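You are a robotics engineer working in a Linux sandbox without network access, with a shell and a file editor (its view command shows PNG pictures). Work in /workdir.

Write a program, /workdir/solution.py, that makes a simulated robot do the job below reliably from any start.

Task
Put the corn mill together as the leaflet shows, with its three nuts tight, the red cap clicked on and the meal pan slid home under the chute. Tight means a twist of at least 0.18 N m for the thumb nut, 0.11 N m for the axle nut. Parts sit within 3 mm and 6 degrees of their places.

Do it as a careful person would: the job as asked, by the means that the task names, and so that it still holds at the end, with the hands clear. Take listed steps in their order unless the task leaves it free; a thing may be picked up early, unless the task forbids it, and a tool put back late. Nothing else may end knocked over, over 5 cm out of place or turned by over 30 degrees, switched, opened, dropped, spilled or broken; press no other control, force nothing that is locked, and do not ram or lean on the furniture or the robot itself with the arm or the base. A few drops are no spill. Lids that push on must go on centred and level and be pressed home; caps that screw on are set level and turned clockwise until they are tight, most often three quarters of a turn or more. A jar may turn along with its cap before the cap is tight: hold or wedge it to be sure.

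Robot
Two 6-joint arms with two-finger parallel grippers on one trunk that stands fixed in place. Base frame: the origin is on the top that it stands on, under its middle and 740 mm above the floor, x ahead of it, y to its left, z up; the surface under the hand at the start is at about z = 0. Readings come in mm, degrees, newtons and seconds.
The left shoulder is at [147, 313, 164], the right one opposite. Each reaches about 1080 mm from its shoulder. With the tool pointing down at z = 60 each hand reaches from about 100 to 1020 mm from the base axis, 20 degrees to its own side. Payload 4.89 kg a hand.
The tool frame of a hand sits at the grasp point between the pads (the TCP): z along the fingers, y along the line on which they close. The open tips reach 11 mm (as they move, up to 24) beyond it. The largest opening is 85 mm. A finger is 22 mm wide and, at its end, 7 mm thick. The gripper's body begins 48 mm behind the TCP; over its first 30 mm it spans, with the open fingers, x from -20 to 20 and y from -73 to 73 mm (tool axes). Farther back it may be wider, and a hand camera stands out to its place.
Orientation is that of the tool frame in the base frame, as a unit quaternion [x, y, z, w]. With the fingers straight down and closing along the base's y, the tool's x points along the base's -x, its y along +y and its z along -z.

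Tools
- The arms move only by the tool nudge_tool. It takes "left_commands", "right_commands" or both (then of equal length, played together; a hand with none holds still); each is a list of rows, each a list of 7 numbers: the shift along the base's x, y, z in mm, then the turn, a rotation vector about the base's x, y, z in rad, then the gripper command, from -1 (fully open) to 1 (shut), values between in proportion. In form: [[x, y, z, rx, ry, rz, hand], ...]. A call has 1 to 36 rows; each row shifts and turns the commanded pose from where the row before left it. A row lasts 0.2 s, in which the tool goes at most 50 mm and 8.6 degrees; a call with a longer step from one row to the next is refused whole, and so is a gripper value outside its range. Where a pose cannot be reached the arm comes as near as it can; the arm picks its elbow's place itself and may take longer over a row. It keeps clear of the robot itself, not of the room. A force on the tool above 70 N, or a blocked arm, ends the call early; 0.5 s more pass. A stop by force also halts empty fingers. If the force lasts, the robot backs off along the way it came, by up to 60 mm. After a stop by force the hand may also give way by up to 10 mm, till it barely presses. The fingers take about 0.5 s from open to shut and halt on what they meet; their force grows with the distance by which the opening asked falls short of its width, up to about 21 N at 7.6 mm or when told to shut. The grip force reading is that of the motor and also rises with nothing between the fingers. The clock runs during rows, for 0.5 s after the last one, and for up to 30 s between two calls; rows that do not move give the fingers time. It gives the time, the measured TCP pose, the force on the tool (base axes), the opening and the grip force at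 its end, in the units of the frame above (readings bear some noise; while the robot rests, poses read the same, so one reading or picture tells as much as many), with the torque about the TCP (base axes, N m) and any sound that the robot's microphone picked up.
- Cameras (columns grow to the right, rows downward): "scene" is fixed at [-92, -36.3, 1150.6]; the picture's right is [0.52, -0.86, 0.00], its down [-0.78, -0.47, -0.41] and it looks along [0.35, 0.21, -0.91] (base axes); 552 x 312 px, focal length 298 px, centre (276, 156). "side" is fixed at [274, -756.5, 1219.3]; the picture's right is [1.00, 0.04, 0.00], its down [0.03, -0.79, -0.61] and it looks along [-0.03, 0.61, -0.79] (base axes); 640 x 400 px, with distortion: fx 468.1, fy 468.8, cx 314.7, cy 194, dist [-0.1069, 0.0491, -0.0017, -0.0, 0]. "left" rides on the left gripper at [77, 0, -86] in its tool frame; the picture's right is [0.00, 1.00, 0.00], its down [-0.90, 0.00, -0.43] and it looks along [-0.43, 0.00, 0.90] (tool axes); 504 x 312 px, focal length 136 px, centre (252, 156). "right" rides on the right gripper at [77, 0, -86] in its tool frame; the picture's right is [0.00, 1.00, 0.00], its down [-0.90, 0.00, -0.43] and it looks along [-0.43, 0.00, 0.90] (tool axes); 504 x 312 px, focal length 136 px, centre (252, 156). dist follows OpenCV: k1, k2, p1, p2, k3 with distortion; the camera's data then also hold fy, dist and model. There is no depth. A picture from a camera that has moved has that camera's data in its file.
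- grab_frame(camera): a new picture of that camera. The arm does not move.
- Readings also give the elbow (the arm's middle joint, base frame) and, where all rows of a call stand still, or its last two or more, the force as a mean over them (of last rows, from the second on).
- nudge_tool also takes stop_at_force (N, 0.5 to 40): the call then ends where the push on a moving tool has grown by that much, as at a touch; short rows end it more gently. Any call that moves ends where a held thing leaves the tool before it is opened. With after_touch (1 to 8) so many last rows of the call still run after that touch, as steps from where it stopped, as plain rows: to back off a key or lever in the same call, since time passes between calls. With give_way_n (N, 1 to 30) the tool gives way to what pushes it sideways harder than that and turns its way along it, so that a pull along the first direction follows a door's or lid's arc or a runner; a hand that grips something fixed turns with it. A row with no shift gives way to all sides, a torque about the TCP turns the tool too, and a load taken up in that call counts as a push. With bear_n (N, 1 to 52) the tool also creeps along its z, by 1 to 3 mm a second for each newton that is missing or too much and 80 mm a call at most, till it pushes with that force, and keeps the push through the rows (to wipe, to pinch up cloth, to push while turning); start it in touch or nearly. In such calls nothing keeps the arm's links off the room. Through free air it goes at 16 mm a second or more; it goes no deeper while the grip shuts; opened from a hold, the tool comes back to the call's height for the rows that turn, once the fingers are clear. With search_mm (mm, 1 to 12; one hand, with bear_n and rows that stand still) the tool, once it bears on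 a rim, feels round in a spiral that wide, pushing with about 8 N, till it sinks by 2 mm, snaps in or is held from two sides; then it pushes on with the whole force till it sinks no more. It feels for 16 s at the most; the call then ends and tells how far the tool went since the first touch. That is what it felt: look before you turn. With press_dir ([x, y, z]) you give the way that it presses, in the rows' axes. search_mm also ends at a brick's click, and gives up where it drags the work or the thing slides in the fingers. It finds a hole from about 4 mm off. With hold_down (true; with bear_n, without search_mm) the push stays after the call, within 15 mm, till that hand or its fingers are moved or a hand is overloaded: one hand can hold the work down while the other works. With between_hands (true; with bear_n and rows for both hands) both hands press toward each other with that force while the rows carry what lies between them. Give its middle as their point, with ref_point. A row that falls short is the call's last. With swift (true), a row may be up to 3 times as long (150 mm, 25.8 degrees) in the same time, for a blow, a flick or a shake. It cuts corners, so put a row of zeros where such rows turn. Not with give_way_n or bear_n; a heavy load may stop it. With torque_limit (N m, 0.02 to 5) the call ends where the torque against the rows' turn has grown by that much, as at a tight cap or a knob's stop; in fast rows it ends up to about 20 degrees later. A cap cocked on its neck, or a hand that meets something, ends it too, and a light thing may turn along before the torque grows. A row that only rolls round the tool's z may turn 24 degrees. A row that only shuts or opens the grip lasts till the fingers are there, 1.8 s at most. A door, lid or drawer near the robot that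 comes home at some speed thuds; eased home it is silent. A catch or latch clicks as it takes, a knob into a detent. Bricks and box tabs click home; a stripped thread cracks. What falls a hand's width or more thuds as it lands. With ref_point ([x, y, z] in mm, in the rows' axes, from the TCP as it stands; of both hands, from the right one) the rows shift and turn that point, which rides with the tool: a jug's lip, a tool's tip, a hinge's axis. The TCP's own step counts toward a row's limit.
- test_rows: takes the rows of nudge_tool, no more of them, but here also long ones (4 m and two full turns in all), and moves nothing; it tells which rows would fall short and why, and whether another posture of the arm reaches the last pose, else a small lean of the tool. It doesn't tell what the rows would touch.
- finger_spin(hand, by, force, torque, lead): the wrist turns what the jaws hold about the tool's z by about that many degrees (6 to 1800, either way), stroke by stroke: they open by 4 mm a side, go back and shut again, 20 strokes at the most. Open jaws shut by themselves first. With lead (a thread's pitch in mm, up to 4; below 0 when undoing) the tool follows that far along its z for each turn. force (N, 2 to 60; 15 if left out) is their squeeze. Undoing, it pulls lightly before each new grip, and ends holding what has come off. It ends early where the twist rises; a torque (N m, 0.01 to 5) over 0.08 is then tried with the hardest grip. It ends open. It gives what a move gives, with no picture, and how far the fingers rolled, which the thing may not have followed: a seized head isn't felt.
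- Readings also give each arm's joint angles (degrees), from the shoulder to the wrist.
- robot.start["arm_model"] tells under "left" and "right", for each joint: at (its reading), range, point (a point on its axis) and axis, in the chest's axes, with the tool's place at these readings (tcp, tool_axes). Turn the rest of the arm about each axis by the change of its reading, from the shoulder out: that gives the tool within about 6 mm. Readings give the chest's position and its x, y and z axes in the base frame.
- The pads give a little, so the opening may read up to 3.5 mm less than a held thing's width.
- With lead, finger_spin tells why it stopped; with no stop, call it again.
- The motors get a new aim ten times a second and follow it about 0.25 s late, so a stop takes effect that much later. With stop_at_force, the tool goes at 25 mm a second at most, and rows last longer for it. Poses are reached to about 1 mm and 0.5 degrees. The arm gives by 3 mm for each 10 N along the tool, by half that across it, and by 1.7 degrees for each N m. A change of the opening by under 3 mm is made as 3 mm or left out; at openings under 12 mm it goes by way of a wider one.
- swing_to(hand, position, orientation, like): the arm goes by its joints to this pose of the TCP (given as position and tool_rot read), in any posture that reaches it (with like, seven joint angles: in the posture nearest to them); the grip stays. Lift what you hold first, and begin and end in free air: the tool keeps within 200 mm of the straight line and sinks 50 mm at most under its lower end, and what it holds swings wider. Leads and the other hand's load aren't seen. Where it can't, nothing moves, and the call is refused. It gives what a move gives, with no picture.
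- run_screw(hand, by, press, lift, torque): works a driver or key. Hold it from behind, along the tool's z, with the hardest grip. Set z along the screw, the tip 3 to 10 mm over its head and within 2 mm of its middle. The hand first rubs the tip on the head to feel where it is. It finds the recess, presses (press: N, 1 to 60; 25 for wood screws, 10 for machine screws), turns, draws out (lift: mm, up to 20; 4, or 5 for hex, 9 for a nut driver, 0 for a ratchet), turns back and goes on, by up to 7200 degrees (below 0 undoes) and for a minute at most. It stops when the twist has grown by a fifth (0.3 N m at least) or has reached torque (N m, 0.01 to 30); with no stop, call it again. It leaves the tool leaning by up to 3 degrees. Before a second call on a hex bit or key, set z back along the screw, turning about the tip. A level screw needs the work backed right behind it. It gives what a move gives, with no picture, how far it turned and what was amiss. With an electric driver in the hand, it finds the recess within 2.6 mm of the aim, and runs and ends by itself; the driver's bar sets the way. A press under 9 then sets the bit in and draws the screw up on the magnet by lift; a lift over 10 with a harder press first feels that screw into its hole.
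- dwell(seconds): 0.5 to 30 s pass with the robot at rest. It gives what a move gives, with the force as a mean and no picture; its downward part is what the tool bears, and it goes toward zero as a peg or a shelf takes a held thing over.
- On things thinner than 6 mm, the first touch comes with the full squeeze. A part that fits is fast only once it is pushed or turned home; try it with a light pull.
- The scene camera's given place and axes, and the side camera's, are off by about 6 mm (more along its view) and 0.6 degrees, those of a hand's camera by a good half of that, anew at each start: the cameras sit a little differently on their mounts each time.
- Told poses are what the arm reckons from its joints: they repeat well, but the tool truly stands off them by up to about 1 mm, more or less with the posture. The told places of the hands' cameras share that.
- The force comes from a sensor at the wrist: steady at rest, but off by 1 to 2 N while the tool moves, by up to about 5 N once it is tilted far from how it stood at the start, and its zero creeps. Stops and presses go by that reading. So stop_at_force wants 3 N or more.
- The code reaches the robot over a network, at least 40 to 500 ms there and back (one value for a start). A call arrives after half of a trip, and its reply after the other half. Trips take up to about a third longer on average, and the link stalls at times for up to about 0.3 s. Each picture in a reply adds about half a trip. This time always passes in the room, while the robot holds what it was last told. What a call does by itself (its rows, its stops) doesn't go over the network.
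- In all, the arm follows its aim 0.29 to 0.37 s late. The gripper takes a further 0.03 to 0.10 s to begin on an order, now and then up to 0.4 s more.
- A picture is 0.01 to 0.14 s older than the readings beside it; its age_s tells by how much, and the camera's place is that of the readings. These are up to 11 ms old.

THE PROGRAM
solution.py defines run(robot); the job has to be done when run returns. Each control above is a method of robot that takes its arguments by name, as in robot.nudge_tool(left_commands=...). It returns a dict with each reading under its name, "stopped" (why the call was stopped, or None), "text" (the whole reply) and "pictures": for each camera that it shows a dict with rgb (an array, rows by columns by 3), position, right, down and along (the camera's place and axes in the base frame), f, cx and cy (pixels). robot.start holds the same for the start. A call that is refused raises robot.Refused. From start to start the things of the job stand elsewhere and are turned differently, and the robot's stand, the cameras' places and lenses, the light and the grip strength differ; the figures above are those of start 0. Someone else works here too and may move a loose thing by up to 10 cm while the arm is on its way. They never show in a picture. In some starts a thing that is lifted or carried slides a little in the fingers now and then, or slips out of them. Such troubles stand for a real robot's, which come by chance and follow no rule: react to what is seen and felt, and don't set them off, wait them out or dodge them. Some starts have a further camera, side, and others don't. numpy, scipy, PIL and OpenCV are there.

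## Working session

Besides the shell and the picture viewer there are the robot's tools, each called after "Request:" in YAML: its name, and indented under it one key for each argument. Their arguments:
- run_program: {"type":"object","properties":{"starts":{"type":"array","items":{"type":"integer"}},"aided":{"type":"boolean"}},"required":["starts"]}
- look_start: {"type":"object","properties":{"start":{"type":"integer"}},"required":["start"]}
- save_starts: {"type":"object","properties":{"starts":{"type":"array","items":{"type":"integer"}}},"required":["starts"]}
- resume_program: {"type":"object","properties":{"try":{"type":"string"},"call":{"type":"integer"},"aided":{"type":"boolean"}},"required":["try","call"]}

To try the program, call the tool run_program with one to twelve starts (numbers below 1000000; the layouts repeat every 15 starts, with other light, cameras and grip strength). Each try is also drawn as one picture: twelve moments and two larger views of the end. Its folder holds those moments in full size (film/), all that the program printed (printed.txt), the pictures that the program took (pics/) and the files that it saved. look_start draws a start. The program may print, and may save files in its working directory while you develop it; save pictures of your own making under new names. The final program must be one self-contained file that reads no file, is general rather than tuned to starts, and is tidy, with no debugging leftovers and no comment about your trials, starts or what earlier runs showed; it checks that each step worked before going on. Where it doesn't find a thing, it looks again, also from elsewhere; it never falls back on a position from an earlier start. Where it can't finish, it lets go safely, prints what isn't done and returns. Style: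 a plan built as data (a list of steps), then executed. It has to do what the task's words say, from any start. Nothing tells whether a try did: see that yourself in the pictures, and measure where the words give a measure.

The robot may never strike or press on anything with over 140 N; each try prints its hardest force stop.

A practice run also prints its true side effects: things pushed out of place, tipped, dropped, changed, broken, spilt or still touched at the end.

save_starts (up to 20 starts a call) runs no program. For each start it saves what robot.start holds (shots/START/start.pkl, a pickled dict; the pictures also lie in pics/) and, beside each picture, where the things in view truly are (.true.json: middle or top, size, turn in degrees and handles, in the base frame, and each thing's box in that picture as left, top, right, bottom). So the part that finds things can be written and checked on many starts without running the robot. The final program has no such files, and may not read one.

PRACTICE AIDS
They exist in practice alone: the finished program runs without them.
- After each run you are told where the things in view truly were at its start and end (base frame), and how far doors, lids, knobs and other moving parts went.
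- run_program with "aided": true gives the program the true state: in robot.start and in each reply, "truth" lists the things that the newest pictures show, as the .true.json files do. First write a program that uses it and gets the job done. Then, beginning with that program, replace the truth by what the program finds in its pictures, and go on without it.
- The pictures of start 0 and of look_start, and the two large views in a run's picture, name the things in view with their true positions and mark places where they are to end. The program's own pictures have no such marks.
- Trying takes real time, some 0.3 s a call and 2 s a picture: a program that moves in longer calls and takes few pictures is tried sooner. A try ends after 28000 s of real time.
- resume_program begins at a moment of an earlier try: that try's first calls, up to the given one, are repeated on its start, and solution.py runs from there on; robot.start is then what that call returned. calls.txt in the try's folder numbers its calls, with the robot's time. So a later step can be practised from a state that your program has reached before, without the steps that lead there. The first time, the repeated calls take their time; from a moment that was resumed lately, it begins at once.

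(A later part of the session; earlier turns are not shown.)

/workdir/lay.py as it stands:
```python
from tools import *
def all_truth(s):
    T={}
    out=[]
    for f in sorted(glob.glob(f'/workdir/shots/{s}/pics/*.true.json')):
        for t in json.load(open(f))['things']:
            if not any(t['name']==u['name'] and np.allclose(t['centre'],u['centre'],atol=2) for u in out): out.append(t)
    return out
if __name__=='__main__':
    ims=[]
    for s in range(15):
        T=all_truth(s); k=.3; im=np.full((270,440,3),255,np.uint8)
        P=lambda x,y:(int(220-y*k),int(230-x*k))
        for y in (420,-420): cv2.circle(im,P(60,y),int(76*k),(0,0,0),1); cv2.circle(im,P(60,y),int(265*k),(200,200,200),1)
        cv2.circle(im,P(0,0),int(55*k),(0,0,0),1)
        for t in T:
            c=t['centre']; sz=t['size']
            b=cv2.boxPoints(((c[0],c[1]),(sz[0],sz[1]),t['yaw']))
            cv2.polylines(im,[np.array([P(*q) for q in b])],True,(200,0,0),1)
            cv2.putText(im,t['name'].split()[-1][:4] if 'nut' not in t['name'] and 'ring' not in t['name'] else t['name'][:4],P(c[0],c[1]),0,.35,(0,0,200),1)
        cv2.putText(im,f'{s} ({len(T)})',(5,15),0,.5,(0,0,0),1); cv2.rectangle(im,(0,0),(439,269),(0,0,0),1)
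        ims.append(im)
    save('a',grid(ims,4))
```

```bash
cd /workdir && cat src/32* && cat w12.py w13.py w1.py w9.py ed.py
```

```text
# ---------------------------------------------------------------- choosing a grasp

FINGER_ROOM, BACKING = 7.0, 110.0
TILTS = (0, -10, 10, -17, 17, -24, 24, -32, 32, -40, 40)
RIGHTING_TILTS = (45, -45, 32, -32, 58, -58)
PARKS = ((45, 400), (10, 400), (90, 280), (160, 280))


def parked(side, heading=45, out=400):
    return posture(side, heading, out, 380)


def grasps(kind, tilt=0.0):
    """Tool poses in a part's frame; a hand that leans by tilt, about the line on which it closes, grips near the middle."""
    hold, side, slope = kind.hold, 1 if tilt >= 0 else -1, np.radians(abs(tilt))
    tool = pose(pitch=180 + tilt)
    lowest = carry(tool, (-side * PAD_HALF_WIDTH, 0, tip_reach(hold.width)))
    overhang = min((PAD_HALF_WIDTH + (4 if tilt and kind.height <= 20 else 0)) * np.cos(slope), min(kind.height / 3, 5) / max(np.tan(slope), 1e-6))
    tool = shifted(tool, (side * overhang, 0, hold.low) - lowest)
    spots = hold.spots
    if tilt:
        nearest = min(abs(x) for x, _ in spots)
        spots = sorted({(x, (yaw + turn) % 360) for x, yaw in spots for turn in (0, 180) if abs(x) == nearest})
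    return np.array([pose((x, 0, 0), yaw) @ tool for x, yaw in spots])


def open_width(kind):
    return kind.hold.width + 2 * FINGER_ROOM


def alike(kind, frame):
    """The poses in which a part looks as it does in this one."""
    return np.array([frame @ pose(yaw=yaw) for yaw in np.arange(0, 360, kind.period or 15)])


def room_along(space, tools, shifts, opening):
    """The least room over the shifts, for an array of tool poses."""
    single, where = np.unique(tools.reshape(-1, 16).round(3) + 0.0, axis=0, return_inverse=True)
    single, room = single.reshape(-1, 4, 4), np.full(len(single), np.inf)
    for by in shifts:
        free = room > 0
        room[free] = np.minimum(room[free], space.room_at(shifted(single[free], by), opening))
    return room[where.ravel()].reshape(tools.shape[:-2])


def rises(top):
    return [(0, 0, z) for z in np.linspace(0, top, int(top / 35) + 2)]


def room_over(space, tools, opening):
    """The room for leaving tool poses of one lean straight up (first row) and backward along the tool's axis (second row)."""
    straight = room_along(space, tools, rises(70), opening)
    if lean_of(tools[0]) > 175:
        return np.array([straight, straight])
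    backed = [space.room_at(tools @ pose((0, 0, -back)), opening) for back in np.linspace(0, BACKING, 5)]
    return np.array([straight, np.min(backed, 0)])


def hover(space, tool, opening):
    """The free pose from which a hand comes to a tool pose.

    It lies straight over it, up to the height that clears every loose part, unless a leaning hand has more room along its axis.
    """
    straight, backward = room_over(space, tool[None], opening)[:, 0]
    if min(backward, 10) > max(straight, -2):
        return tool @ pose((0, 0, -BACKING))
    poses = np.array([raised(tool, rise) for rise in np.linspace(0, max(TRAVEL_HEIGHT - tool[2, 3], 70), 8)])
    return poses[np.flatnonzero(space.room_at(poses, opening) > 0).max(initial=3)]


def toward(start, goal, rise):
    """The pose that lies so much higher than start, on the straight way to a higher goal."""
    way = goal[:3, 3] - start[:3, 3]
    return shifted(start, way * rise / way[2]) if way[2] > rise else raised(start, rise)


@dataclass
class Carry:
    """A way to move a part: by which arm, with the other in which posture, by which grasp and to where."""
    thing: Thing
    side: str
    park: np.ndarray
    grasp: np.ndarray
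    goal: np.ndarray
    worth: float

    def likeness(self, other):
        """From 0 for another part or arm to 1 for much the same grasp."""
        if self.thing.kind is not other.thing.kind or self.side != other.side:
            return 0.0
        same_lean = abs(lean_of(self.grasp) - lean_of(other.grasp)) < 1
        return 1.0 if same_lean and np.degrees(length(turn_between(self.grasp, other.grasp))) < 40 else 0.3


def carries(thing, things, joints, goals, shifts, tilt=0.0, all_round=False):
    """The ways to take a part to one of the goals, which it nears by the shifts.

    With all_round, the hand needs room at every goal that its wrist can turn to.
    """
    kind, choices, found = thing.kind, grasps(thing.kind, tilt), []
    for side, (heading, out) in itertools.product(SIDES, PARKS):
        park = parked(OTHER[side], heading, out)
        space = Space(side, [other for other in things if other is not thing], park)
        at_part = room_over(space, thing.pose @ choices, open_width(kind)).max(0)
        usable, at_part = choices[at_part > 0], at_part[at_part > 0]
        if not len(usable):
            continue
        at_goal = room_along(space, goals[:, None] @ usable, shifts, open_width(kind))
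        if all_round:
            at_goal = np.minimum(at_goal, np.where(np.isfinite(at_goal), at_goal, np.inf).min(0))
        start = joints_for(side, thing.pose @ usable)
        end = joints_for(side, goals[:, None] @ usable).reshape(*at_goal.shape, 6)
        effort = (length((start - joints[side]) * JOINT_COST) + length((end - start) * JOINT_COST)
                  + length((park - joints[OTHER[side]]) * JOINT_COST) + 10 * np.maximum(start[:, 1] - 35, 0))
        worth = np.minimum(at_part, 10) + np.minimum(at_goal, 10) / 2 - effort / 100
        worth = np.where(at_goal > 0, worth, -np.inf)
        found += [Carry(thing, side, park, grasp, goals[column.argmax()], column.max())
                  for grasp, column in zip(usable, worth.T) if column.max() > -np.inf]
    return found
# build a cache of calibrated views with truth, per run
exec(open('w1.py').read())
import os
def cams_for(d):
    f=d+'/cams.pkl'
    if os.path.exists(f): c,m=pickle.load(open(f,'rb')); return {h:Camera(c[h]) for h in SIDES},Thing(MILL,m,doubt=0)
    cams={h:Camera() for h in SIDES}; V=loadv(d,cams); mills=[]
    for h in SIDES:
        L=[v for v in V if v.tag=='cal' and v.side==h and round(v.r['rd'][h+'_position'][2]) in (139,140,141,214,215,216)][:6]
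        mill=Map(L,3.).candidates(MILL,1)[0]; mill.pose=pose(mill.pose[:3,3])
        for reach in (5,2): mill=fit(mill,L,standing(MILL,rise=.7),reach=reach,camera=cams[h])
        mills.append(mill)
    pickle.dump(({h:cams[h].correction for h in SIDES},mills[0].pose),open(f,'wb')); return cams_for(d)
KINDS={k.name:k for k in PARTS+[LEAFLET]}
def true_pose(t):
    P=pose((*t['centre'][:2],t['foot_top_z'][0]),t['yaw'])
    return {'meal pan':P@pose(yaw=90),'mill crank':P@pose((-16.5,0,0)),'leaflet':P@pose(yaw=90)@pose((-96.5,0,0))}.get(t['name'],P)
def known_in(views,mill,but):
    T={}
    for v in views:
        for t in v.r['truth']:
            if t['name'] in KINDS and length(np.array(t['centre'])-but)>1: T[t['name'],tuple(np.round(np.array(t['centre'])/8))]=t
    return [mill]+[Thing(KINDS[t['name']],true_pose(t)) for t in T.values()]
def groups(dirs,prefix='lying '):
    for d in dirs:
        cams,mill=cams_for(d); V=loadv(d,cams); i=0
        while i<len(V):
            if V[i].tag.startswith(prefix):
                name=V[i].tag[len(prefix):]; j=i
                while j<len(V) and V[j].tag in (prefix+name,'close '+name): j+=1
                W=V[i:j]; i=j; T=[t for v in W for t in v.r['truth'] if t['name']==name]
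                if T:
                    mid=np.mean([v.r['rd'][v.side+'_position'] for v in W[:4]],0); t=min(T,key=lambda t:length(np.array(t['centre'][:2])-mid[:2]))
                    yield d,name,t,[v for v in W if v.tag.startswith(prefix)],[v for v in W if v.tag.startswith('close')],known_in(W,mill,np.array(t['centre']))
            else: i+=1
DIRS=sorted(glob.glob('runs/028*')+glob.glob('runs/032*'))
if __name__=='__main__':
    X=[];Y=[]
    for d,name,t,A,B,known in groups(DIRS):
        if name in('crank grip','thumb nut','grip cap','feed worm'): print(d[-3:],name,t['centre'],t['tilt'],len(A),len(B),[round(v.eye[2]) for v in A+B])
        if name=='crank grip' and A:
            v=A[0]; im=v.image; hp=im-cv2.GaussianBlur(im,(0,0),5); ok=cv2.erode(((abs(im-1).max(-1)<.2)&np.isinf(v.free)).astype(np.uint8),np.ones((15,15)))>0
            e,u=np.linalg.eigh(np.cov(hp[ok].T)); X.append(u[:,2]*np.sign(u[0,2])*e[2]**.5)
            c=np.array(t['centre'])*[1,1,0]; a=np.linspace(0,6.28,40); ring=lambda r:v.colours(v.project(c+r*np.c_[np.cos(a),np.sin(a),0*a])[None])[0]
            Y.append([np.median(v.colours(v.project(c+[0,0,25]+5*np.c_[np.cos(a),np.sin(a),0*a])[None])[0],0),np.median(ring(25),0),np.median(ring(50),0)])
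    print('grain',np.array(X)*100); print(np.array(Y).reshape(len(Y),-1))
exec(open('w12.py').read().split("if __name__")[0])
ims=[]
for d in sorted(glob.glob('runs/030*')+glob.glob('runs/032*')):
    cams,mill=cams_for(d); V=[v for v in loadv(d,cams) if v.tag=='cal']
    M=Map(V,4.,[mill],np.array([[-200.,-900],[800,900]])); bare,seen=M.overlay(0,(v.bare for v in V)); box=M.table_top()
    im=np.dstack([M.overlay(0,(v.image[...,k] for v in V))[0]*s for k,s in ((2,110),(1,160),(0,195))]).clip(0,255).astype(np.uint8); im[bare>.6]=im[bare>.6]//2+[0,100,0]
    cv2.polylines(im,[((box-M.corner)/4).astype(np.int32)],True,(255,0,255)); ims.append(im); print(d[-3:],len(V),box.min(0).round(),box.max(0).round())
sheet(ims,'w13',6)
import glob,pickle,sys
exec(''.join(open(f).read() for f in sorted(glob.glob('/workdir/src/*.py'))))
np.set_printoptions(suppress=True,precision=2,linewidth=160)
def loadv(d,cams=None):
    cams=cams or {h:Camera() for h in SIDES}; V=[]
    for f in sorted(glob.glob(d+'/v*.pkl')):
        r=pickle.load(open(f,'rb')); h=r['side']; rd=r['rd']; J=lambda h:np.array(rd[h+'_joint angles'],float)[[0,1,3,4,5,6]]
        v=View(r['picture'],cams[h],*robot_balls(h,J(h),J(OTHER[h]),rd[h+'_gripper_width'])); v.r=r; v.side=h; v.tag=r['tag']; V.append(v)
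    return V
def draw(v,things,scale=2):
    im=cv2.resize(np.asarray(v.r['picture']['rgb'])[...,::-1].copy(),None,fx=scale,fy=scale,interpolation=cv2.INTER_CUBIC)
    for t in things:
        for p in v.project(carry(t.pose,t.kind.edges[:,:3])): cv2.circle(im,tuple(((p+.5)*scale).astype(int).tolist()),0,(255,0,255),-1)
    return im
def sheet(ims,name,n=2):
    while len(ims)%n: ims.append(0*ims[0])
    cv2.imwrite('/workdir/v/'+name+'.png',np.vstack([np.hstack(ims[i:i+n]) for i in range(0,len(ims),n)]))
# mock test of standing up: sleeve lying at random places
import sys; sys.argv=['x']; src=open('/workdir/mock.py').read().split("if __name__")[0]; exec(src)
_prep=Cell.prepare
def prepare(self):
    _prep(self); t=next(t for t in self.loose if t.kind is SLEEVE); K=FALLEN[0]
    for _ in range(200):
        a=R2.uniform(0,360); P=pose(t.pose[:3,3],a)@pose((R2.uniform(40,120),0,0),R2.uniform(-60,60)); g=carry(P,K.balls[:,:3])
        if depth_off(FEET,g).min()>8 and all(depth_off(o.kind.solids,carry(inverse(o.pose),g)).min()>6 for o in self.others(t)): break
    t.kind,t.pose=K,P; LOG.append(f'at {P[:2,3].round()}')
Cell.prepare=prepare
_su=stand_up
def stand_up(cell,thing):
    r=_su(cell,thing); LOG.append(f'stand_up {r} lean {180-lean_of(cell.attempted[-1].grasp):.0f}' if r else 'stand_up no'); return r
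PLAN=[PLAN[2]]
import os
for LAY in eval(os.environ['L']):
  for seed in range(int(os.environ.get('N',2))):
    RNG=None; R2=np.random.default_rng(seed*100+LAY); LOG=[]; G.clear(); t0=time.process_time()
    R=Fake(pickle.load(open(f'/workdir/shots/{LAY}/start.pkl','rb'))); run(R)
    _p(LAY,seed,'sim %.0f cpu %.0f'%(R.t,time.process_time()-t0),LOG,flush=True)
def sub(f,a,b,n=1):
    f=next(g for g in __import__('glob').glob('/workdir/src/*.py') if g.split('/')[-1].startswith(f)) if f[0].isdigit() else f
    s=open(f).read(); assert s.count(a)>=1,(f,a); assert n is None or s.count(a)==n,(f,a,s.count(a)); open(f,'w').write(s.replace(a,b))
```

```bash
cd /workdir && cat src/70*; cat dev/x7.py dev/x7a.py dev/x8.py dev/rec.py dev/log.py; cat build.py mk2.sh
```

```text
# ---------------------------------------------------------------- fitting a part to the mill

AXLE_TOP, AXLE_SHOULDER, STUD_TOP, PIN_TOP = 186.0, 173.0, 116.0, 210.5
SEAT_PLAY, SLIDE_PLAY = 2.5, 5.0
PAN_START, RAIL_TOP = -35.0, 16.0
ROLL_A_ROW, ROLL_MARGIN = 23.5, 12.0
TWIST_A_DEGREE, TWIST_TO_SPARE, LEAST_TWIST_TO_SPARE = 0.013, 0.11, 0.035
CAP_PUSHES = (20, 28, 36)


@dataclass
class Step:
    """One part's fitting.

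    seat and yaw place the part in the mill's frame. Its foot meets its axle, stud or pin at the height
    entry, and the hand takes it down to the height lowest: from there it falls, or a nut's thread begins.
    """
    kind: Kind
    skill: callable
    seat: tuple
    entry: float = 0.0
    lowest: float = 0.0
    yaw: float = 0.0
    pitch: float = 0.0
    twist: float = 0.0

    def __post_init__(self):
        self.lowest = max(self.lowest, self.seat[2])

    def seat_pose(self, mill):
        return mill @ pose(self.seat, self.yaw)

    def shifts(self, mill):
        """The places, relative to the seat, that the part goes through in the fingers."""
        if self.kind is PAN:
            return [mill[:3, :3] @ by for by in ((0, 0, 0), (PAN_START, 0, 0), (PAN_START, 0, 45), (PAN_START, 0, 90))]
        low, high = self.seat[2] if self.pitch else self.lowest, self.entry + 20
        return [(0, 0, z - self.seat[2]) for z in np.linspace(low, high, int((high - low) / 30) + 2)]


def at_height(frame, z):
    return raised(frame, z - frame[2, 3])


def bring_over(cell, side, step, start):
    """Carries the held part to a pose over its seat, the way round that leaves the hand most room; returns the seat."""
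    arm, mill = cell.arms[side], cell.mill_for[side]
    seats = alike(step.kind, step.seat_pose(mill))
    tools = tool_for(arm, seats)
    room = room_along(cell.space(side), tools, step.shifts(mill), open_width(step.kind))
    effort = length((joints_for(side, shifted(tools, start)) - arm.joints) * JOINT_COST)
    for best in np.argsort(np.nan_to_num(effort / 50 - np.minimum(room, 10), nan=np.inf))[:8]:
        path = cell.path(side, shifted(tools[best], start)) if room[best] > -4 else None
        if path is not None:
            cell.travel(side, path)
            return seats[best]
    raise Setback(f"the hand has no way to the seat of the {step.kind.name}")


def approach(cell, side, step):
    """Brings the held part over its seat and measures it there; returns the seat."""
    seat = bring_over(cell, side, step, (0, 0, step.entry + 20 - step.seat[2]))
    view = measure_load(cell, side)
    return shifted(seat, pin_offset(cell, side, view)) if step.entry == PIN_TOP else seat


def pin_offset(cell, side, view):
    """How far the crank's pin stands from where it would with the crank pointing straight ahead."""
    arm, crank = cell.arms[side], cell.part(CRANK)
    straight = at_height(cell.mill_for[side], crank.pose[2, 3])
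    others = cell.others(crank) + ([Thing(arm.load.kind, held_pose(arm))] if arm.load else [])
    crank.pose, seen = straight @ pose(yaw=yaw_of(crank.pose) - yaw_of(straight)), crank
    for reach in (8, 3):
        seen = fit(seen, [view], (0.4, 0.4, 0.5, 0, 0, 6), others, reach=reach)
    if seen.match > 0.15:
        crank.pose = seen.pose
    return (carry(crank.pose, (PIN_SPAN, 0, 0)) - carry(straight, (PIN_SPAN, 0, 0))) * [1, 1, 0]


def sink(arm, z, edges):
    """Lowers the held part till its foot is at z or it meets something, most gently round the heights of the edges."""
    foot = (arm.aim @ arm.load.pose)[2, 3]
    offset, poses = arm.aim[2, 3] - foot, []
    while foot > z:
        foot = max(foot - (1.6 if any(-2 < foot - edge < 7 for edge in edges) else 4.5), z)
        poses.append(at_height(arm.aim, foot + offset))
    stopped = poses and arm.follow(poses, stop_at_force=TOUCH)
    if not holds(arm):
        raise Setback(f"the {arm.load.kind.name} left the fingers")
    return bool(stopped)


def feel_down(arm, step):
    """Lowers the held part, feeling round wherever it catches; says whether it got down."""
    for _ in range(3):
        sink(arm, step.lowest - 1.5, (step.entry, AXLE_SHOULDER, step.lowest))
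        caught_at = foot_of(arm)
        if caught_at < step.lowest + SEAT_PLAY:
            return True
        arm.stay(3, bear_n=8, search_mm=4)
        if foot_of(arm) > caught_at - 3.5:
            break
        arm.move(raised(arm.aim, 3))
    return foot_of(arm) < step.lowest + SLIDE_PLAY


def thread_on(arm, step, seat):
    """Takes the held part down over its axle, stud or pin, trying other turns of it if it goes on the square sleeve."""
    on_square = step.kind in (CONE, WORM, COLLAR, CRANK)
    for turn in (0, 6, -6, 13, -13, 21, -21) if on_square else (0, 0):
        arm.align(tool_for(arm, at_height(seat @ pose(yaw=turn), step.entry + 4)))
        if feel_down(arm, step):
            if turn:
                arm.move(tool_for(arm, arm.aim @ arm.load.pose @ pose(yaw=-turn)))
            return
        if arm.move(raised(arm.aim, step.entry + 7 - foot_of(arm)), 12, stop_at_force=TUG):
            break
    raise Setback(f"the {step.kind.name} does not go on")


def slip_on(cell, side, step):
    """Slips a part over the axle, a stud or the pin, down to its seat."""
    arm, seat = cell.arms[side], approach(cell, side, step)
    thread_on(arm, step, seat)
    if not sink(arm, step.lowest - SLIDE_PLAY - 2, [step.lowest]):
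        raise Setback(f"nothing bears the {step.kind.name} at its seat")
    let_go(cell, side)
    return seat


def drop_on(cell, side, step):
    """Takes a part down the axle as far as the hand can follow, and lets it slide the rest of the way."""
    arm, seat = cell.arms[side], approach(cell, side, step)
    thread_on(arm, step, seat)
    released = at_height(seat, foot_of(arm))
    let_go(cell, side)
    view = cell.look(side)
    down, up = (fit(Thing(step.kind, at), [view], standing(step.kind, 1, 3, 2), cell.fixed) for at in (seat, released))
    if up.match > max(down.match, FOUND):
        raise Stuck(f"the {step.kind.name} hangs above its seat")
    return seat


def slide_in(cell, side, step):
    """Stands the pan between its rails and slides it to the stop."""
    arm, (ahead, across) = cell.arms[side], cell.mill_for[side][:3, :2].T
    seat = bring_over(cell, side, step, PAN_START * ahead + 90 * UP)
    measure_load(cell, side)
    start = shifted(seat, PAN_START * ahead)
    arm.move(tool_for(arm, raised(start, 80)))
    for aside in (0, -1.3, 1.3, -2.6, 2.6):
        over = tool_for(arm, shifted(start, aside * across + 12 * UP))
        come_down(arm, raised(over, 70), over, 5)
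        sink(arm, step.lowest - 1.5, [step.lowest, RAIL_TOP])
        if foot_of(arm) < step.lowest + 4.2:
            break
    else:
        raise Setback("the pan does not stand between its rails")
    arm.move(raised(arm.pose, 0.7))
    entry, goal = arm.aim, shifted(arm.aim, (5 - PAN_START) * ahead)
    near = shifted(goal, -12 * ahead)
    at_stop = arm.follow([*line(entry, near, 4), *line(near, goal, 1.5)], stop_at_force=TOUCH + 1)
    if not (at_stop and holds(arm)) or gap(held_pose(arm), seat) > 4:
        arm.move(entry, 10)
        raise Setback("the pan does not slide home")
    let_go(cell, side)
    return seat


def rolls(start, angle, pitch, step=ROLL_A_ROW):
    """Poses that turn the hand clockwise, seen from above, and follow a thread down."""
    count = max(int(np.ceil(abs(angle) / step)), 1)
    return [raised(start, -pitch * turn / 360) @ pose(yaw=turn) for turn in np.linspace(0, angle, count + 1)[1:]]


def take_new_hold(arm, at):
    """Opens the fingers round the nut, winds the wrist back and grips again; returns the twist that reads with no load."""
    arm.open_to(arm.load.kind.hold.width + 8)
    slack, arm.aim = arm.twist, arm.pose
    centred = pose(at, yaw_of(arm.aim), 180)
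    arm.follow([centred, *rolls(centred, min(ROLL_MARGIN - arm.roll_room[1], 0), 0)])
    arm.open_to(0)
    if not holds(arm):
        raise Setback(f"the {arm.load.kind.name} is not between the fingers")
    return slack


def tighten(arm, step, slack):
    """Turns on by small steps, never back, till the nut bears its twist with some to spare; returns the most that it bore."""
    most, goal = 0.0, step.twist + TWIST_TO_SPARE
    while most < goal and arm.roll_room[0] > ROLL_MARGIN + 20:
        turn = np.clip((goal - arm.twist + slack) / TWIST_A_DEGREE, 5, 20)
        if arm.follow(rolls(arm.aim, turn, step.pitch, 10)):
            break
        most = max(most, arm.twist - slack)
    return most


def screw_on(cell, side, step):
    """Sets a nut on its thread, runs it down and tightens it."""
    arm, seat = cell.arms[side], approach(cell, side, step)
    thread_on(arm, step, seat)
    top = np.array([*(seat[:2, 3] + held_pose(arm)[:2, 3]) / 2, arm.pose[2, 3]])
    arm.load.pose = shifted(arm.load.pose, arm.load.pose[:3, 3] * [-1, -1, 0])
    needed = (step.lowest - step.seat[2]) / step.pitch * 360
    turned, resisted = 0.0, False
    while turned < 2 * needed:
        slack = take_new_hold(arm, top - UP * step.pitch * min(turned, needed) / 360)
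        room = arm.roll_room[0]
        if resisted:
            resisted, most = False, tighten(arm, step, slack)
        else:
            resisted, most = bool(arm.follow(rolls(arm.aim, room - ROLL_MARGIN, step.pitch), torque_limit=0.07)), 0.0
        turned += max(room - arm.roll_room[0], 10)
        if most > step.twist + LEAST_TWIST_TO_SPARE:
            if turned < 0.6 * needed:
                raise Setback(f"the {step.kind.name} binds before it is down")
            let_go(cell, side)
            return seat
    raise Setback(f"the {step.kind.name} does not get tight")


def push_till_click(arm, pushes):
    for push in pushes:
        if not arm.heard_click:
            arm.stay(5, bear_n=push)


def centre_crank(cell, side, seat):
    """Shuts the fingers on the crank's grip for a moment, which points the crank straight ahead; returns the pose over the cap."""
    arm, mill = cell.arms[side], cell.mill_for[side]
    arm.open_to(GRIP.hold.width + 36)
    overs = np.array([mill @ pose((PIN_SPAN, 0, seat + CAP.height + 8 + tip_reach(0)), yaw, 180) for yaw in (0, 180)])
    effort = length((joints_for(side, overs) - arm.joints) * JOINT_COST)
    over = overs[np.argmin(np.where(room_along(cell.space(side), raised(overs, -32), rises(50), arm.opening) > 0, effort, np.inf))]
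    cell.go(side, raised(over, 10))
    if come_down(arm, arm.aim, raised(over, -32), 36):
        raise Setback("the fingers met something over the crank's grip")
    arm.open_to(0)
    arm.stay(2)
    arm.open_to(GRIP.hold.width + 10)
    arm.move(over)
    cell.part(CRANK).pose = at_height(mill, cell.part(CRANK).pose[2, 3])
    return over


def click_on(cell, side, step):
    """Sets the cap on the pin and pushes till it clicks, first with the cap in the fingers, then with their tips."""
    arm, seat = cell.arms[side], approach(cell, side, step)
    arm.heard_click = False
    thread_on(arm, step, seat)
    push_till_click(arm, CAP_PUSHES[:2])
    let_go(cell, side)
    over = centre_crank(cell, side, step.seat[2])
    if not arm.heard_click:
        arm.open_to(0)
        arm.align(over)
        arm.move(raised(over, -16), 1.5, stop_at_force=TOUCH)
        push_till_click(arm, CAP_PUSHES)
        withdraw(cell, side)
        centre_crank(cell, side, step.seat[2])
    if not arm.heard_click:
        raise Stuck("the cap does not click on")
    return step.seat_pose(cell.mill_for[side])
class Enough(Exception): pass
def dropping(cell,side,step):
    arm=cell.arms[side]; kind=step.kind; G['drops']=G.get('drops',0)+1
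    if G['drops']>DROPS:
        put_back(cell,side); raise Enough
    seats,shifts=alike(kind,step.seat_pose(cell.mill.pose)),step.shifts(cell.mill.pose)
    paths=[p for p in (cell.path(side,shifted(tool_for(arm,s),shifts[-1])) for s in seats[::max(len(seats)//4,1)]) if p is not None]
    path=list(min(paths,key=len)); k=min(int(G['rng'].choice(ROWS)),len(path)//2)
    while k and gap(path[k],cell.mill.pose)<170: k-=1
    rows=arm.commands(arm.aim,path[:k+4]); hand=1-2*(kind.hold.width+4)/85
    for r in rows[k:]: r[6]=hand
    arm.call('nudge_tool',**{side+'_commands':rows}); arm.aim=arm.pose; arm.stay()
    say('DROP',kind.name,'row',k,'at',(path[k]@arm.load.pose)[:3,3].round())
    raise Setback('dropped')
def _se1(r,s,cell,side,kind,places):
    T=[(t['centre'],t['yaw'],t['tilt']) for t in G['R'].truth if t['name']==kind.part.name]
    say('SEARCH',[(t.kind.name,t.pose[:2,3].round(),round(yaw_of(t.pose)),round(t.match,2)) for t in cell.loose if t.kind.part is kind.part],'true',T)
_search=Cell.search
def search(self,*a):
    G['R'].tag='search '+a[1].part.name; _search(self,*a); _se1(0,0,self,*a)
Cell.search=search
def _sd1(r,s,cell,side,goal): say('  set down',cell.loose[-1].kind.name,goal[:2,3].round(),'lean %.0f'%(180-lean_of(cell.arms[side].pose)))
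wrapf('set_down',None,_sd1)
def run(robot):
    G['R']=R=Rec(robot); cell=Cell(R); G['rng']=np.random.default_rng(int(abs(robot.start['left_position'][0]*1000+robot.start['right_position'][1]*10)))
    try:
        cell.prepare()
        for kind in ORDER:
            step=replace(next(s for s in PLAN if s.kind is kind),skill=dropping); G['drops']=0
            try: carry_out(cell,step)
            except Enough: say('OK',kind.name)
            except Stuck as e: say('STUCK',e); clear_hands(cell)
    except Exception: say('CRASH',traceback.format_exc())
    say('END')
DROPS=4; ROWS=[1,2,3,4]; ORDER=[SLEEVE]
class Enough(Exception): pass
def truth_near(kind,at):
    T=[t for t in G['R'].truth if t['name']==kind.name]
    return min(T,key=lambda t:length(np.array(t['centre'][:2])-at[:2])) if T else None
def pictures_of(cell,side,kind,t):
    G['R'].tag='lying '+kind.name; c=t['centre'][:2]; cell.arms[side].open_to(FULL_OPENING)
    cell.look_from(side,[pose((*c,0),yaw,180+tilt)@pose((0,0,-back)) for back,tilt,yaw in ROUND],4)
    cell.arms[side].open_to(open_width(kind)); G['R'].tag='close '+kind.name
    y0=G['rng'].uniform(0,90)
    cell.look_from(side,[pose((*c,t['foot_top_z'][1]+28),y0+yaw,180) for yaw in (0,90,180,270)],1)
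    cell.look_from(side,[pose((*c,10),y0+yaw,180+45)@pose((0,0,-110)) for yaw in (0,90,180,270)],1)
    cell.look_from(side,[pose((*c,160),y0+yaw,180) for yaw in (0,90,180,270)],1)
def dropping(cell,side,step):
    arm=cell.arms[side]; kind=step.kind; G['drops']+=1
    seats,shifts=alike(kind,step.seat_pose(cell.mill.pose)),step.shifts(cell.mill.pose)
    paths=[p for p in (cell.path(side,shifted(tool_for(arm,s),shifts[-1])) for s in seats[::max(len(seats)//4,1)]) if p is not None]
    path=list(min(paths,key=len)); k=min(int(G['rng'].choice(ROWS)),len(path)//2)
    while k and gap(path[k],cell.mill.pose)<190: k-=1
    forced=G['drops']>DROPS
    if forced:
        k=0; tilts=[arm.aim@pose(pitch=a) for a in (55,-55,40,-40)]; ok=[P for P in tilts if cell.space(side).room_at(np.array(line(arm.aim,P,30)),arm.width).min()>5]
        if not ok: put_back(cell,side); raise Enough
        arm.move(ok[0]); path=[arm.aim]*4
    rows=arm.commands(arm.aim,path[:k+4]); hand=1-2*(kind.hold.width+4)/85
    for r in rows[k:]: r[6]=hand
    arm.call('nudge_tool',**{side+'_commands':rows}); arm.aim=arm.pose; arm.load=None; arm.open_to(FULL_OPENING); arm.stay(4)
    at=path[k][:3,3]; G['R'].tag='after'; G['R'].grab_frame('scene') if 0 else None
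    cell.look_from(side,[pose((*at[:2],260),yaw,180) for yaw in (0,90,180,270)],1)
    t=truth_near(kind,at)
    if t is None or length(np.array(t['centre'][:2])-at[:2])>260:
        cell.look_from(side,[pose((*at[:2],260),yaw,180) for yaw in (180,270,90)],1); t=truth_near(kind,at)
    say('DROP',kind.name,'forced' if forced else 'natural','row',k,'at',at.round(),t and (t['centre'],t['yaw'],t['tilt']))
    if t is None: raise Enough
    if t['tilt']>8 or t['foot_top_z'][0]>3:
        cell.loose.append(Thing(replace(SPACER,name='junk',solids=[drum(kind.radius+8,0,max(t['foot_top_z'][1],9))]),pose((*t['centre'][:2],0))))
        pictures_of(cell,side,kind,t); raise Enough
    cell.loose.append(Thing(kind,true_pose(t)))
    if forced: raise Enough
    raise Setback('dropped')
def run(robot):
    G['R']=R=Rec(robot); cell=Cell(R); G['rng']=np.random.default_rng(int(abs(robot.start['left_position'][0]*1000+robot.start['right_position'][1]*10)))
    try:
        G['c']=cell; cell.prepare()
        for kind in ORDER:
            step=replace(next(s for s in PLAN if s.kind is kind),skill=dropping); G['drops']=0
            try: carry_out(cell,step)
            except Enough: cell.lost.clear()
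            except (Stuck,Setback) as e: say('STUCK',e); cell.lost.clear(); clear_hands(cell)
    except Exception: say('CRASH',traceback.format_exc())
    say('END')
DROPS=3; ROWS=[0,1,2,3]; ORDER=[AXLE_NUT,CONE,CAP,WORM,COLLAR,THUMB_NUT,GRIP]
import pickle, time
np.set_printoptions(suppress=True,precision=2,linewidth=170)
KINDS={k.name:k for k in PARTS+[LEAFLET]}
def true_pose(t):
    P=pose((*t['centre'][:2],t['foot_top_z'][0]),t['yaw'])
    return {'meal pan':P@pose(yaw=90),'mill crank':P@pose((-16.5,0,0)),'leaflet':P@pose(yaw=90)@pose((-96.5,0,0))}.get(t['name'],P)
class Rec:
    """records pictures with readings"""
    def __init__(s,robot):
        s.r=robot; s.start=robot.start; s.Refused=robot.Refused; s.n=0; s.calls=0; s.sound=''; s.rd={k:v for k,v in robot.start.items() if k!='pictures'}; s.tag=''; s.truth=robot.start.get('truth',[])
        for h in SIDES:
            if h in robot.start.get('pictures',{}): s.dump(h,robot.start['pictures'][h],'start')
    def dump(s,h,p,tag):
        pickle.dump(dict(side=h,picture=p,rd={k:v for k,v in s.rd.items() if k not in('text','truth','arm_model')},truth=s.truth,tag=tag),open(f'v{s.n:03d}.pkl','wb')); s.n+=1
    def grab_frame(s,camera):
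        r=s.r.grab_frame(camera=camera); s.calls+=1; s.truth=r.get('truth',[]); s.dump(camera,r['pictures'][camera],s.tag); return r
    def __getattr__(s,name):
        def f(**k):
            r=getattr(s.r,name)(**k); s.calls+=1; s.sound=' '.join(l for l in r['text'].split('\n') if 'sound' in l or 'heard' in l or 'click' in l or 'thud' in l or 'crack' in l); s.sound and say('    SOUND',s.sound,[k for k in r if 'sound' in k or 'heard' in k]); s.rd.update({k:v for k,v in r.items() if k!='pictures'}); s.truth=r.get('truth',s.truth); return r
        return f
import traceback
LOG=open('log.txt','w',buffering=1); G={}
def say(*a): print(f"[{G['R'].rd['clock']:.0f}]",*a,file=LOG)
def print(*a,file=None,_p=print):
    if file: _p(*a,file=file)
    else: say('!!',*a)
def tru(kind,near):
    T=[t for t in G['R'].truth if t['name']==kind.name]
    return min(T,key=lambda t:length(true_pose(t)[:3,3]-near[:3,3])) if T else None
def diff(kind,est,frame=None):
    t=tru(kind,est)
    if not t: return 'no truth'
    P=true_pose(t); d=P[:3,3]-est[:3,3]
    if frame is not None: d=d@frame[:3,:3]
    return f"true-est {d.round(1)} yaw {wrap(yaw_of(P)-yaw_of(est),kind.period) if kind.period else 0:.1f} tilt {t['tilt']}/{lean_of(est):.1f}"
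def wrapf(name,before=None,after=None):
    f=globals()[name]
    def g(*a,**k):
        s=before(*a,**k) if before else None
        r=f(*a,**k)
        if after: after(r,s,*a,**k)
        return r
    globals()[name]=g
def _pick0(cell,plan):
    thing=plan.thing
    G['R'].tag='pick '+thing.kind.name; say('PICK',thing.kind.name,thing.pose[:2,3].round(),plan.side,'lean %.0f'%(180-lean_of(plan.grasp)),'worth %.1f'%plan.worth,'park %.0f'%-plan.park[0],'call',G['R'].calls)
def _pick1(r,s,cell,plan):
    a=cell.arms[plan.side]; say('  lifted w',a.width,'held',a.load.pose[:3,3],diff(a.load.kind,held_pose(a),a.pose))
wrapf('pick',_pick0,_pick1)
def _m0(cell,side): G['R'].tag='held '+cell.arms[side].load.kind.name; return cell.arms[side].load.pose.copy()
def _m1(r,s,cell,side):
    a=cell.arms[side]; say('  measured',(a.load.pose-s)[:3,3],'match %.2f'%G['match'],diff(a.load.kind,held_pose(a),a.pose))
wrapf('measure_load',_m0,_m1)
def _f1(r,s,*a,**k): G['match']=r.match
wrapf('fit',None,_f1)
def _s1(r,s,arm,z,edges):
    h=held_pose(arm); say('  sink to %.1f'%z,'stop' if r else 'free','foot',(h[:3,3]-G['c'].mill_for[arm.side][:3,3]*[1,1,0]).round(1),'F',arm.force,diff(arm.load.kind,h),G['R'].sound)
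wrapf('sink',None,_s1)
def _t1(r,s,arm,step,slack): say('  tighten most %.2f'%r,'T',arm.twist,'slack',slack,'room %.0f'%arm.roll_room[0],diff(arm.load.kind,held_pose(arm)),G['R'].sound)
wrapf('tighten',None,_t1)
def _h0(arm,at): return (arm.roll_room[0],arm.twist,arm.force)
def _h1(r,s,arm,at):
    t=tru(arm.load.kind,held_pose(arm)); say('  hold: room was %.0f T %.2f'%s[:2],'F',s[2],'w',arm.width,'z %.1f/%.1f'%(arm.pose[2,3],at[2]),t and (t['foot_top_z'][0],t['yaw']))
wrapf('take_new_hold',_h0,_h1)
def _p1(r,s,cell,side,view): say('  pin',r,'match %.2f'%G['match'],diff(CRANK,next(t for t in cell.fitted if t.kind is CRANK).pose))
wrapf('pin_offset',None,_p1)
_stay=Arm.stay
def stay(self,rows=1,**o):
    p=self.pose; r=_stay(self,rows,**o)
    if o: say('  stay',o,'moved',(self.pose-p)[:3,3].round(1),'z %.1f'%self.pose[2,3],'F',self.force,(r or '')[:70],diff(self.load.kind,held_pose(self)) if self.load else '',G['R'].sound)
    return r
Arm.stay=stay
def _c1(r,s,cell,step):
    G['R'].tag='done '+step.kind.name
    t=tru(step.kind,cell.fitted[-1].pose); m=cell.mill.pose
    say('DONE',step.kind.name,t and ((true_pose(t)[:3,3]-m[:3,3]*[1,1,0]).round(1),t['yaw'],t['tilt']),'call',G['R'].calls)
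    pickle.dump(dict(cams={h:cell.cameras[h].correction for h in SIDES},mill=cell.mill.pose,mill_for=cell.mill_for,leaflet=cell.leaflet.pose,pts=cell.table_points,
       loose=[(t.kind.name,t.pose,t.match) for t in cell.loose],fitted=[(t.kind.name,t.pose) for t in cell.fitted],call=G['R'].calls,opening={h:cell.arms[h].opening for h in SIDES}),open(f'state{len(cell.fitted):02d}.pkl','wb'))
wrapf('carry_out',None,_c1)
_prepare=Cell.prepare
def prepare(self):
    G['c']=self
    if 'STATE' in globals():
        S=pickle.loads(STATE); self.mill=Thing(MILL,S['mill'],doubt=0); self.mill_for=S['mill_for']; self.leaflet=Thing(LEAFLET,S['leaflet'],doubt=3); self.table_points=S['pts']
        for h in SIDES: self.cameras[h].correction=S['cams'][h]
        self.loose=[Thing(KINDS[n],p,m) for n,p,m in S['loose']]; self.fitted=[Thing(KINDS[n],p,doubt=0) for n,p in S['fitted']]; return
    G['R'].tag='cal'; _prepare(self)
    say('prepared',{h:self.mill_for[h][:3,3] for h in SIDES},len(self.loose),[(t.kind.name,round(t.match,2)) for t in self.loose if t.match<.45])
Cell.prepare=prepare
if 'STATE' in globals(): PLAN=PLAN[len(pickle.loads(STATE)['fitted']):]
_run=run
def run(robot):
    G['R']=Rec(robot)
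    try: _run(G['R'])
    except Exception: say('CRASH',traceback.format_exc())
    say('END')
def _cc1(r,s,cell,side,seat): say('  centred',diff(CRANK,cell.part(CRANK).pose))
wrapf('centre_crank',None,_cc1)
_withdraw=withdraw
def withdraw(cell,side):
    a=cell.arms[side]
    if a.width<3 and a.pose[2,3]>220: say('  tips at foot %.1f'%(a.pose[2,3]-tip_reach(0)-14),a.force,a.heard_click)
    return _withdraw(cell,side)
"""build.py [dev files...]: solution.py = src/*.py (+ dev files)"""
import glob,sys
s=''.join(open(f).read() for f in sorted(glob.glob('/workdir/src/*.py')))
for f in sys.argv[1:]: s+='\n\n'+open(f).read()
open('/workdir/solution.py','w').write(s); compile(s,'solution.py','exec'); print(len(s.splitlines()),'lines')
export OMP_NUM_THREADS=1 OPENBLAS_NUM_THREADS=1
(timeout 570 python mock.py "range(0,15,2)" $1 > m0.txt 2>&1 & timeout 570 python mock.py "range(1,15,2)" $1 > m1.txt 2>&1; wait); cat m0.txt m1.txt | sort -n | cut -c1-${2:-420}
```

```bash
cd /workdir && cat mock.py; time python w12.py | head -120
```

```text
"""kinematic mock: planning and paths only.  python mock.py layouts [seed]"""
import glob,pickle,sys,time,json
exec(''.join(open(f).read() for f in sorted(glob.glob('/workdir/src/*.py'))))
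from lay import all_truth
np.set_printoptions(suppress=True,precision=1,linewidth=160)
KINDS={k.name:k for k in PARTS}
def true_pose(t):
    P=pose((*t['centre'][:2],0),t['yaw'])
    return {'meal pan':P@pose(yaw=90),'mill crank':P@pose((-16.5,0,0))}.get(t['name'],P)
class Fake:
    class Refused(Exception): pass
    def __init__(s,start):
        s.start={k:v for k,v in start.items() if k!='pictures'}; s.rd=dict(s.start); s.t=0; s.width=None; s.cmd={}
        for h in SIDES:
            P=pose(s.rd[h+'_position']); P[:3,:3]=Rotation.from_quat(s.rd[h+'_tool_rot']).as_matrix(); s.cmd[h]=P
    def bad(s,h,P,w):
        oj=np.array(s.rd[OTHER[h]+'_joint angles'])[[0,1,3,4,5,6]]
        if P[2,3]>260 or length(P[:2,3]-[60,420*np.sign(P[1,3])])>330: return not np.isfinite(joints_for(h,P)).all()
        sp=Space(h,[],oj); j=joints_for(h,P); return not np.isfinite(j).all() or sp.clearance(j,w)[0]<STRICT*np.sin(yaw_of(P)/20+LAY)*(P[2,3]>0)-(0 if STRICT else 4)
    def test_rows(s,**k):
        h='left' if 'left_commands' in k else 'right'; rows=np.array(k[h+'_commands']); P=s.cmd[h]; assert len(rows)<=36
        if length(rows[:,:3]).sum()>4000 or length(rows[:,3:6]).sum()>4*np.pi: raise s.Refused('long')
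        for r in rows:
            P=P.copy(); P[:3,3]+=r[:3]; P[:3,:3]=Rotation.from_rotvec(r[3:6]).as_matrix()@P[:3,:3]
            if P[2,3]>60 and s.bad(h,P,s.rd[h+'_gripper_width']): LOG.append('short'); return dict(text='would fall short')
        return dict(text='ok')
    def nudge_tool(s,**k):
        h='left' if 'left_commands' in k else 'right'; rows=np.array(k[h+'_commands']); P=s.cmd[h]; stopped=None
        assert len(rows)<=36
        if 'stop_at_force' in k and abs(rows[:,0].sum())>30 and abs(rows[:,2].sum())<3: rows=rows[:-3]; stopped='force'
        for r in rows:
            a=np.degrees(length(r[3:6])); roll=abs(unit(r[3:6])@P[:3,2])>.995
            if length(r[:3])>50 or a>(24 if roll else 8.6): raise s.Refused(f'row {r}')
            P=P.copy(); P[:3,3]+=r[:3]; P[:3,:3]=Rotation.from_rotvec(r[3:6]).as_matrix()@P[:3,:3]
            j=joints_for(h,P)[0]
            if not np.isfinite(j).all(): LOG.append(f'UNREACHABLE {h} {P[:3,3]}'); raise s.Refused('unreachable')
        s.cmd[h]=P; s.t+=.2*len(rows)+.8; w=(1-rows[-1,6])/2*85
        s.rd.update({h+'_position':P[:3,3].tolist(),h+'_tool_rot':Rotation.from_matrix(P[:3,:3]).as_quat().tolist(),h+'_joint angles':[j[0],j[1],0,*j[2:]],h+'_gripper_width':w if w>1 else s.width,'stopped':stopped})
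        return dict(s.rd)
MILLS=pickle.load(open('/workdir/mills.pkl','rb'))
def prepare(self):
    m,l=MILLS[LAY]; m=pose((*(m[:2,3]/10).round()*10,0)); self.mill=Thing(MILL,m,doubt=0); self.leaflet=Thing(LEAFLET,l,doubt=3); self.mill_for={h:m for h in SIDES}
    self.loose=[Thing(KINDS[t['name']],true_pose(t)) for t in all_truth(LAY) if t['name'] in KINDS]
    G['have']=[t.kind for t in self.loose]
    for k in PARTS:
        for _ in range(k.count-G['have'].count(k)): 
            t=Thing(k,pose((300,0,0))); self.table_points=[u.pose[:2,3] for u in self.things]; t.pose=free_spots(self,t)[0]; self.loose.append(t)
    self.table_points=[t.pose[:2,3] for t in self.things]; G['cell']=self
    for side in SIDES: self.make_way(side); self.look_over(side,SURVEY)
Cell.prepare=prepare; Cell.look=lambda self,side:None
def review(self,side,view,target):
    self.robot.width=target.kind.hold.width
    if RNG is not None and RNG.random()<PM and not getattr(target,'moved',0):
        target.moved=1; hull=cv2.convexHull(np.array(self.table_points,np.float32))
        for _ in range(50):
            a=RNG.uniform(0,6.28); P=shifted(target.pose,RNG.uniform(50,100)*np.array([np.cos(a),np.sin(a),0]))@pose(yaw=RNG.uniform(-25,25))
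            g=carry(P,target.kind.balls[:,:3])
            if cv2.pointPolygonTest(hull,tuple(P[:2,3]),True)>-40 and depth_off(FEET,g).min()>20 and all(depth_off(o.kind.solids,carry(inverse(o.pose),g)).min()>18 for o in self.others(target)): target.pose=P; return False
    return True
Cell.review=review
def fit(thing,*a,**k): return replace(thing,match=.9)
def tell_apart(*a): pass
def pin_offset(*a): return np.zeros(3)
def sink(arm,z,edges):
    low=G['step'].lowest; arm.move(at_height(arm.aim,max(z,low)+arm.aim[2,3]-foot_of(arm)),4.5); return z<low
def tighten(arm,step,slack): return .3
_f=Arm.follow
def follow(self,poses,**o):
    r=_f(self,poses,**o)
    if 'torque_limit' in o:
        G['n']=G.get('n',0)+1
        if G['n']%7==0: return 'torque'
    if 'torque_limit' in o:
        room=G['cell'].space(self.side).room_at(np.array(poses),self.width+8).min()
        if room<-3: LOG.append(f'stroke room {room:.0f} {G["step"].kind.name} {self.side}')
    return r
Arm.follow=follow
_co=carry_out
def carry_out(cell,step): G['step']=step; return _co(cell,step)
_stage=stage
def stage(cell,thing,*a):
    r=_stage(cell,thing,*a); LOG.append(f'stage {thing.kind.name} {r}'); return r
def cap_mock(cell,side,step):
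    seat=slip_on(cell,side,step); cell.robot.width=27; over=centre_crank(cell,side,step.seat[2]); cell.arms[side].align(over); withdraw(cell,side); return seat
for s in PLAN:
    if s.kind is CAP: s.skill=cap_mock
_p=print
def print(*a): LOG.append(' '.join(map(str,a)))
G={}; PM=.35; STRICT=float(__import__("os").environ.get("STRICT",0))
if __name__=='__main__':
    for LAY in eval(sys.argv[1]):
      for seed in (eval(sys.argv[2]) if len(sys.argv)>2 else [None]):
        RNG=None if seed is None else np.random.default_rng(seed*100+LAY); LOG=[]; G.clear(); t0=time.process_time()
        R=Fake(pickle.load(open(f'/workdir/shots/{LAY}/start.pkl','rb'))); run(R)
        _p(LAY,seed,len(G['have']),'sim %.0f cpu %.0f'%(R.t,time.process_time()-t0),[l for l in LOG if 'been moved' not in l],flush=True)
t73 crank grip [313.0, -215.0, 14.0] 92 2 0 [236, 218]
t73 feed worm [255.0, 131.0, 38.0] 4 3 0 [241, 241, 223]
t73 thumb nut [378.0, 162.0, 8.0] 180 1 0 [236]
t74 crank grip [292.0, -316.0, 14.0] 88 3 0 [231, 231, 214]
t74 feed worm [503.0, 187.0, 18.0] 90 5 0 [231, 231, 200, 91, 214]
t74 thumb nut [364.0, 14.0, 14.0] 90 3 0 [230, 230, 199]
t74 grip cap [182.0, -124.0, 9.0] 90 3 0 [230, 230, 212]
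t76 crank grip [412.0, -216.0, 14.0] 88 3 0 [238, 238, 221]
t76 grip cap [202.0, -438.0, 9.0] 88 1 0 [220]
t76 thumb nut [-1.0, -138.0, 8.0] 180 3 0 [238, 237, 220]
t78 crank grip [205.0, -260.0, 14.0] 88 3 0 [244, 244, 228]
t78 thumb nut [480.0, -2.0, 8.0] 180 3 0 [244, 244, 213]
t80 crank grip [307.0, -312.0, 14.0] 92 3 0 [241, 241, 208]
t83 crank grip [471.0, 157.0, 14.0] 92 4 0 [237, 238, 202, 218]
t83 thumb nut [165.0, 125.0, 8.0] 180 3 0 [238, 238, 220]
t83 thumb nut [165.0, 125.0, 8.0] 180 2 0 [237, 237]
t85 grip cap [336.0, -354.0, 9.0] 88 3 0 [229, 229, 199]
t85 thumb nut [442.0, 206.0, 8.0] 180 4 0 [229, 228, 199, 213]
t85 thumb nut [442.0, 206.0, 8.0] 180 2 0 [235, 218]
t86 crank grip [166.0, -112.0, 13.0] 92 3 0 [236, 235, 203]
t86 thumb nut [444.0, 186.0, 8.0] 180 4 0 [236, 237, 96, 219]
t86 grip cap [489.0, -201.0, 7.0] 180 2 0 [236, 236]
135 grip cap [287.0, 40.0, 9.0] 88 4 2 [256, 256, 256, 256, 209, 251]
135 feed worm [64.0, 241.0, 18.0] 90 4 2 [257, 256, 256, 255, 209, 250]
135 thumb nut [289.0, 274.0, 8.0] 180 4 1 [256, 256, 256, 254, 251]
135 crank grip [311.0, -85.0, 14.0] 92 4 2 [251, 251, 251, 250, 205, 245]
139 grip cap [438.0, -29.0, 7.0] 180 4 2 [253, 254, 254, 254, 208, 250]
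139 feed worm [392.0, 233.0, 18.0] 90 4 2 [254, 253, 253, 337, 206, 247]
139 thumb nut [231.0, -366.0, 8.0] 180 4 1 [323, 323, 256, 256, 208]
139 crank grip [255.0, -85.0, 14.0] 92 4 2 [254, 253, 253, 253, 207, 248]
t73 grip cap [415.0, 1.0, 9.0] 88 4 2 [257, 256, 256, 256, 208, 251]
t73 crank grip [187.0, -303.0, 14.0] 88 4 2 [250, 250, 251, 250, 203, 246]
t74 grip cap [183.0, -318.0, 7.0] 180 4 2 [246, 246, 245, 244, 198, 240]
t74 feed worm [427.0, 141.0, 18.0] 90 4 2 [246, 246, 246, 246, 197, 242]
t74 thumb nut [505.0, -139.0, 8.0] 180 4 2 [246, 245, 246, 246, 201, 241]
t74 crank grip [258.0, -295.0, 14.0] 92 4 1 [245, 244, 243, 243, 239]
t78 feed worm [495.0, -39.0, 18.0] 90 4 2 [259, 258, 258, 259, 212, 253]
t78 thumb nut [394.0, -284.0, 8.0] 180 4 2 [254, 254, 254, 339, 203, 249]
t78 crank grip [225.0, -276.0, 14.0] 92 4 2 [259, 259, 258, 258, 212, 253]
t80 grip cap [334.0, -157.0, 9.0] 88 4 2 [255, 255, 255, 255, 207, 250]
t80 thumb nut [102.0, 218.0, 8.0] 180 4 2 [251, 251, 252, 252, 205, 247]
t80 crank grip [211.0, -132.0, 14.0] 88 4 2 [251, 251, 251, 251, 205, 247]
grain [[ 3.7   6.11  8.62]
 [ 3.93  6.6   8.94]
 [ 3.06  5.14  8.14]
 [ 3.24  5.52  8.11]
 [ 3.49  5.89  8.78]
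 [ 3.74  6.09  8.51]
 [ 3.71  6.16  8.57]
 [ 3.38  5.49  7.89]
 [ 3.99  6.18  8.76]
 [ 4.62  7.09 10.13]
 [ 4.15  6.79  9.89]
 [ 2.96  4.87  7.09]
 [ 3.53  5.66  8.06]]
[[1.05 0.97 0.84 0.85 0.8  0.75 0.99 0.98 0.96]
 [1.09 1.04 0.93 0.77 0.72 0.7  1.01 0.99 0.95]
 [1.03 0.99 0.85 0.69 0.61 0.54 0.86 0.79 0.75]
 [1.05 1.   0.88 0.84 0.77 0.71 0.96 0.94 0.91]
 [1.05 0.98 0.88 0.77 0.69 0.67 0.9  0.86 0.84]
 [1.07 0.99 0.85 0.68 0.63 0.6  0.91 0.87 0.84]
 [1.05 0.98 0.87 0.69 0.62 0.62 0.94 0.93 0.93]
 [1.15 1.16 1.02 0.8  0.74 0.72 1.01 0.99 0.97]
 [1.02 0.92 0.77 0.85 0.8  0.74 1.   1.01 1.02]
 [1.03 0.93 0.78 0.73 0.69 0.66 0.98 0.97 0.97]
 [1.12 1.07 0.91 0.74 0.69 0.66 0.97 0.96 0.96]
 [1.07 1.01 0.88 0.78 0.71 0.64 0.98 0.98 0.97]
 [1.12 1.11 0.98 0.77 0.72 0.69 0.93 0.9  0.87]]
real	0m40.875s
user	0m37.211s
sys	0m4.242s
```

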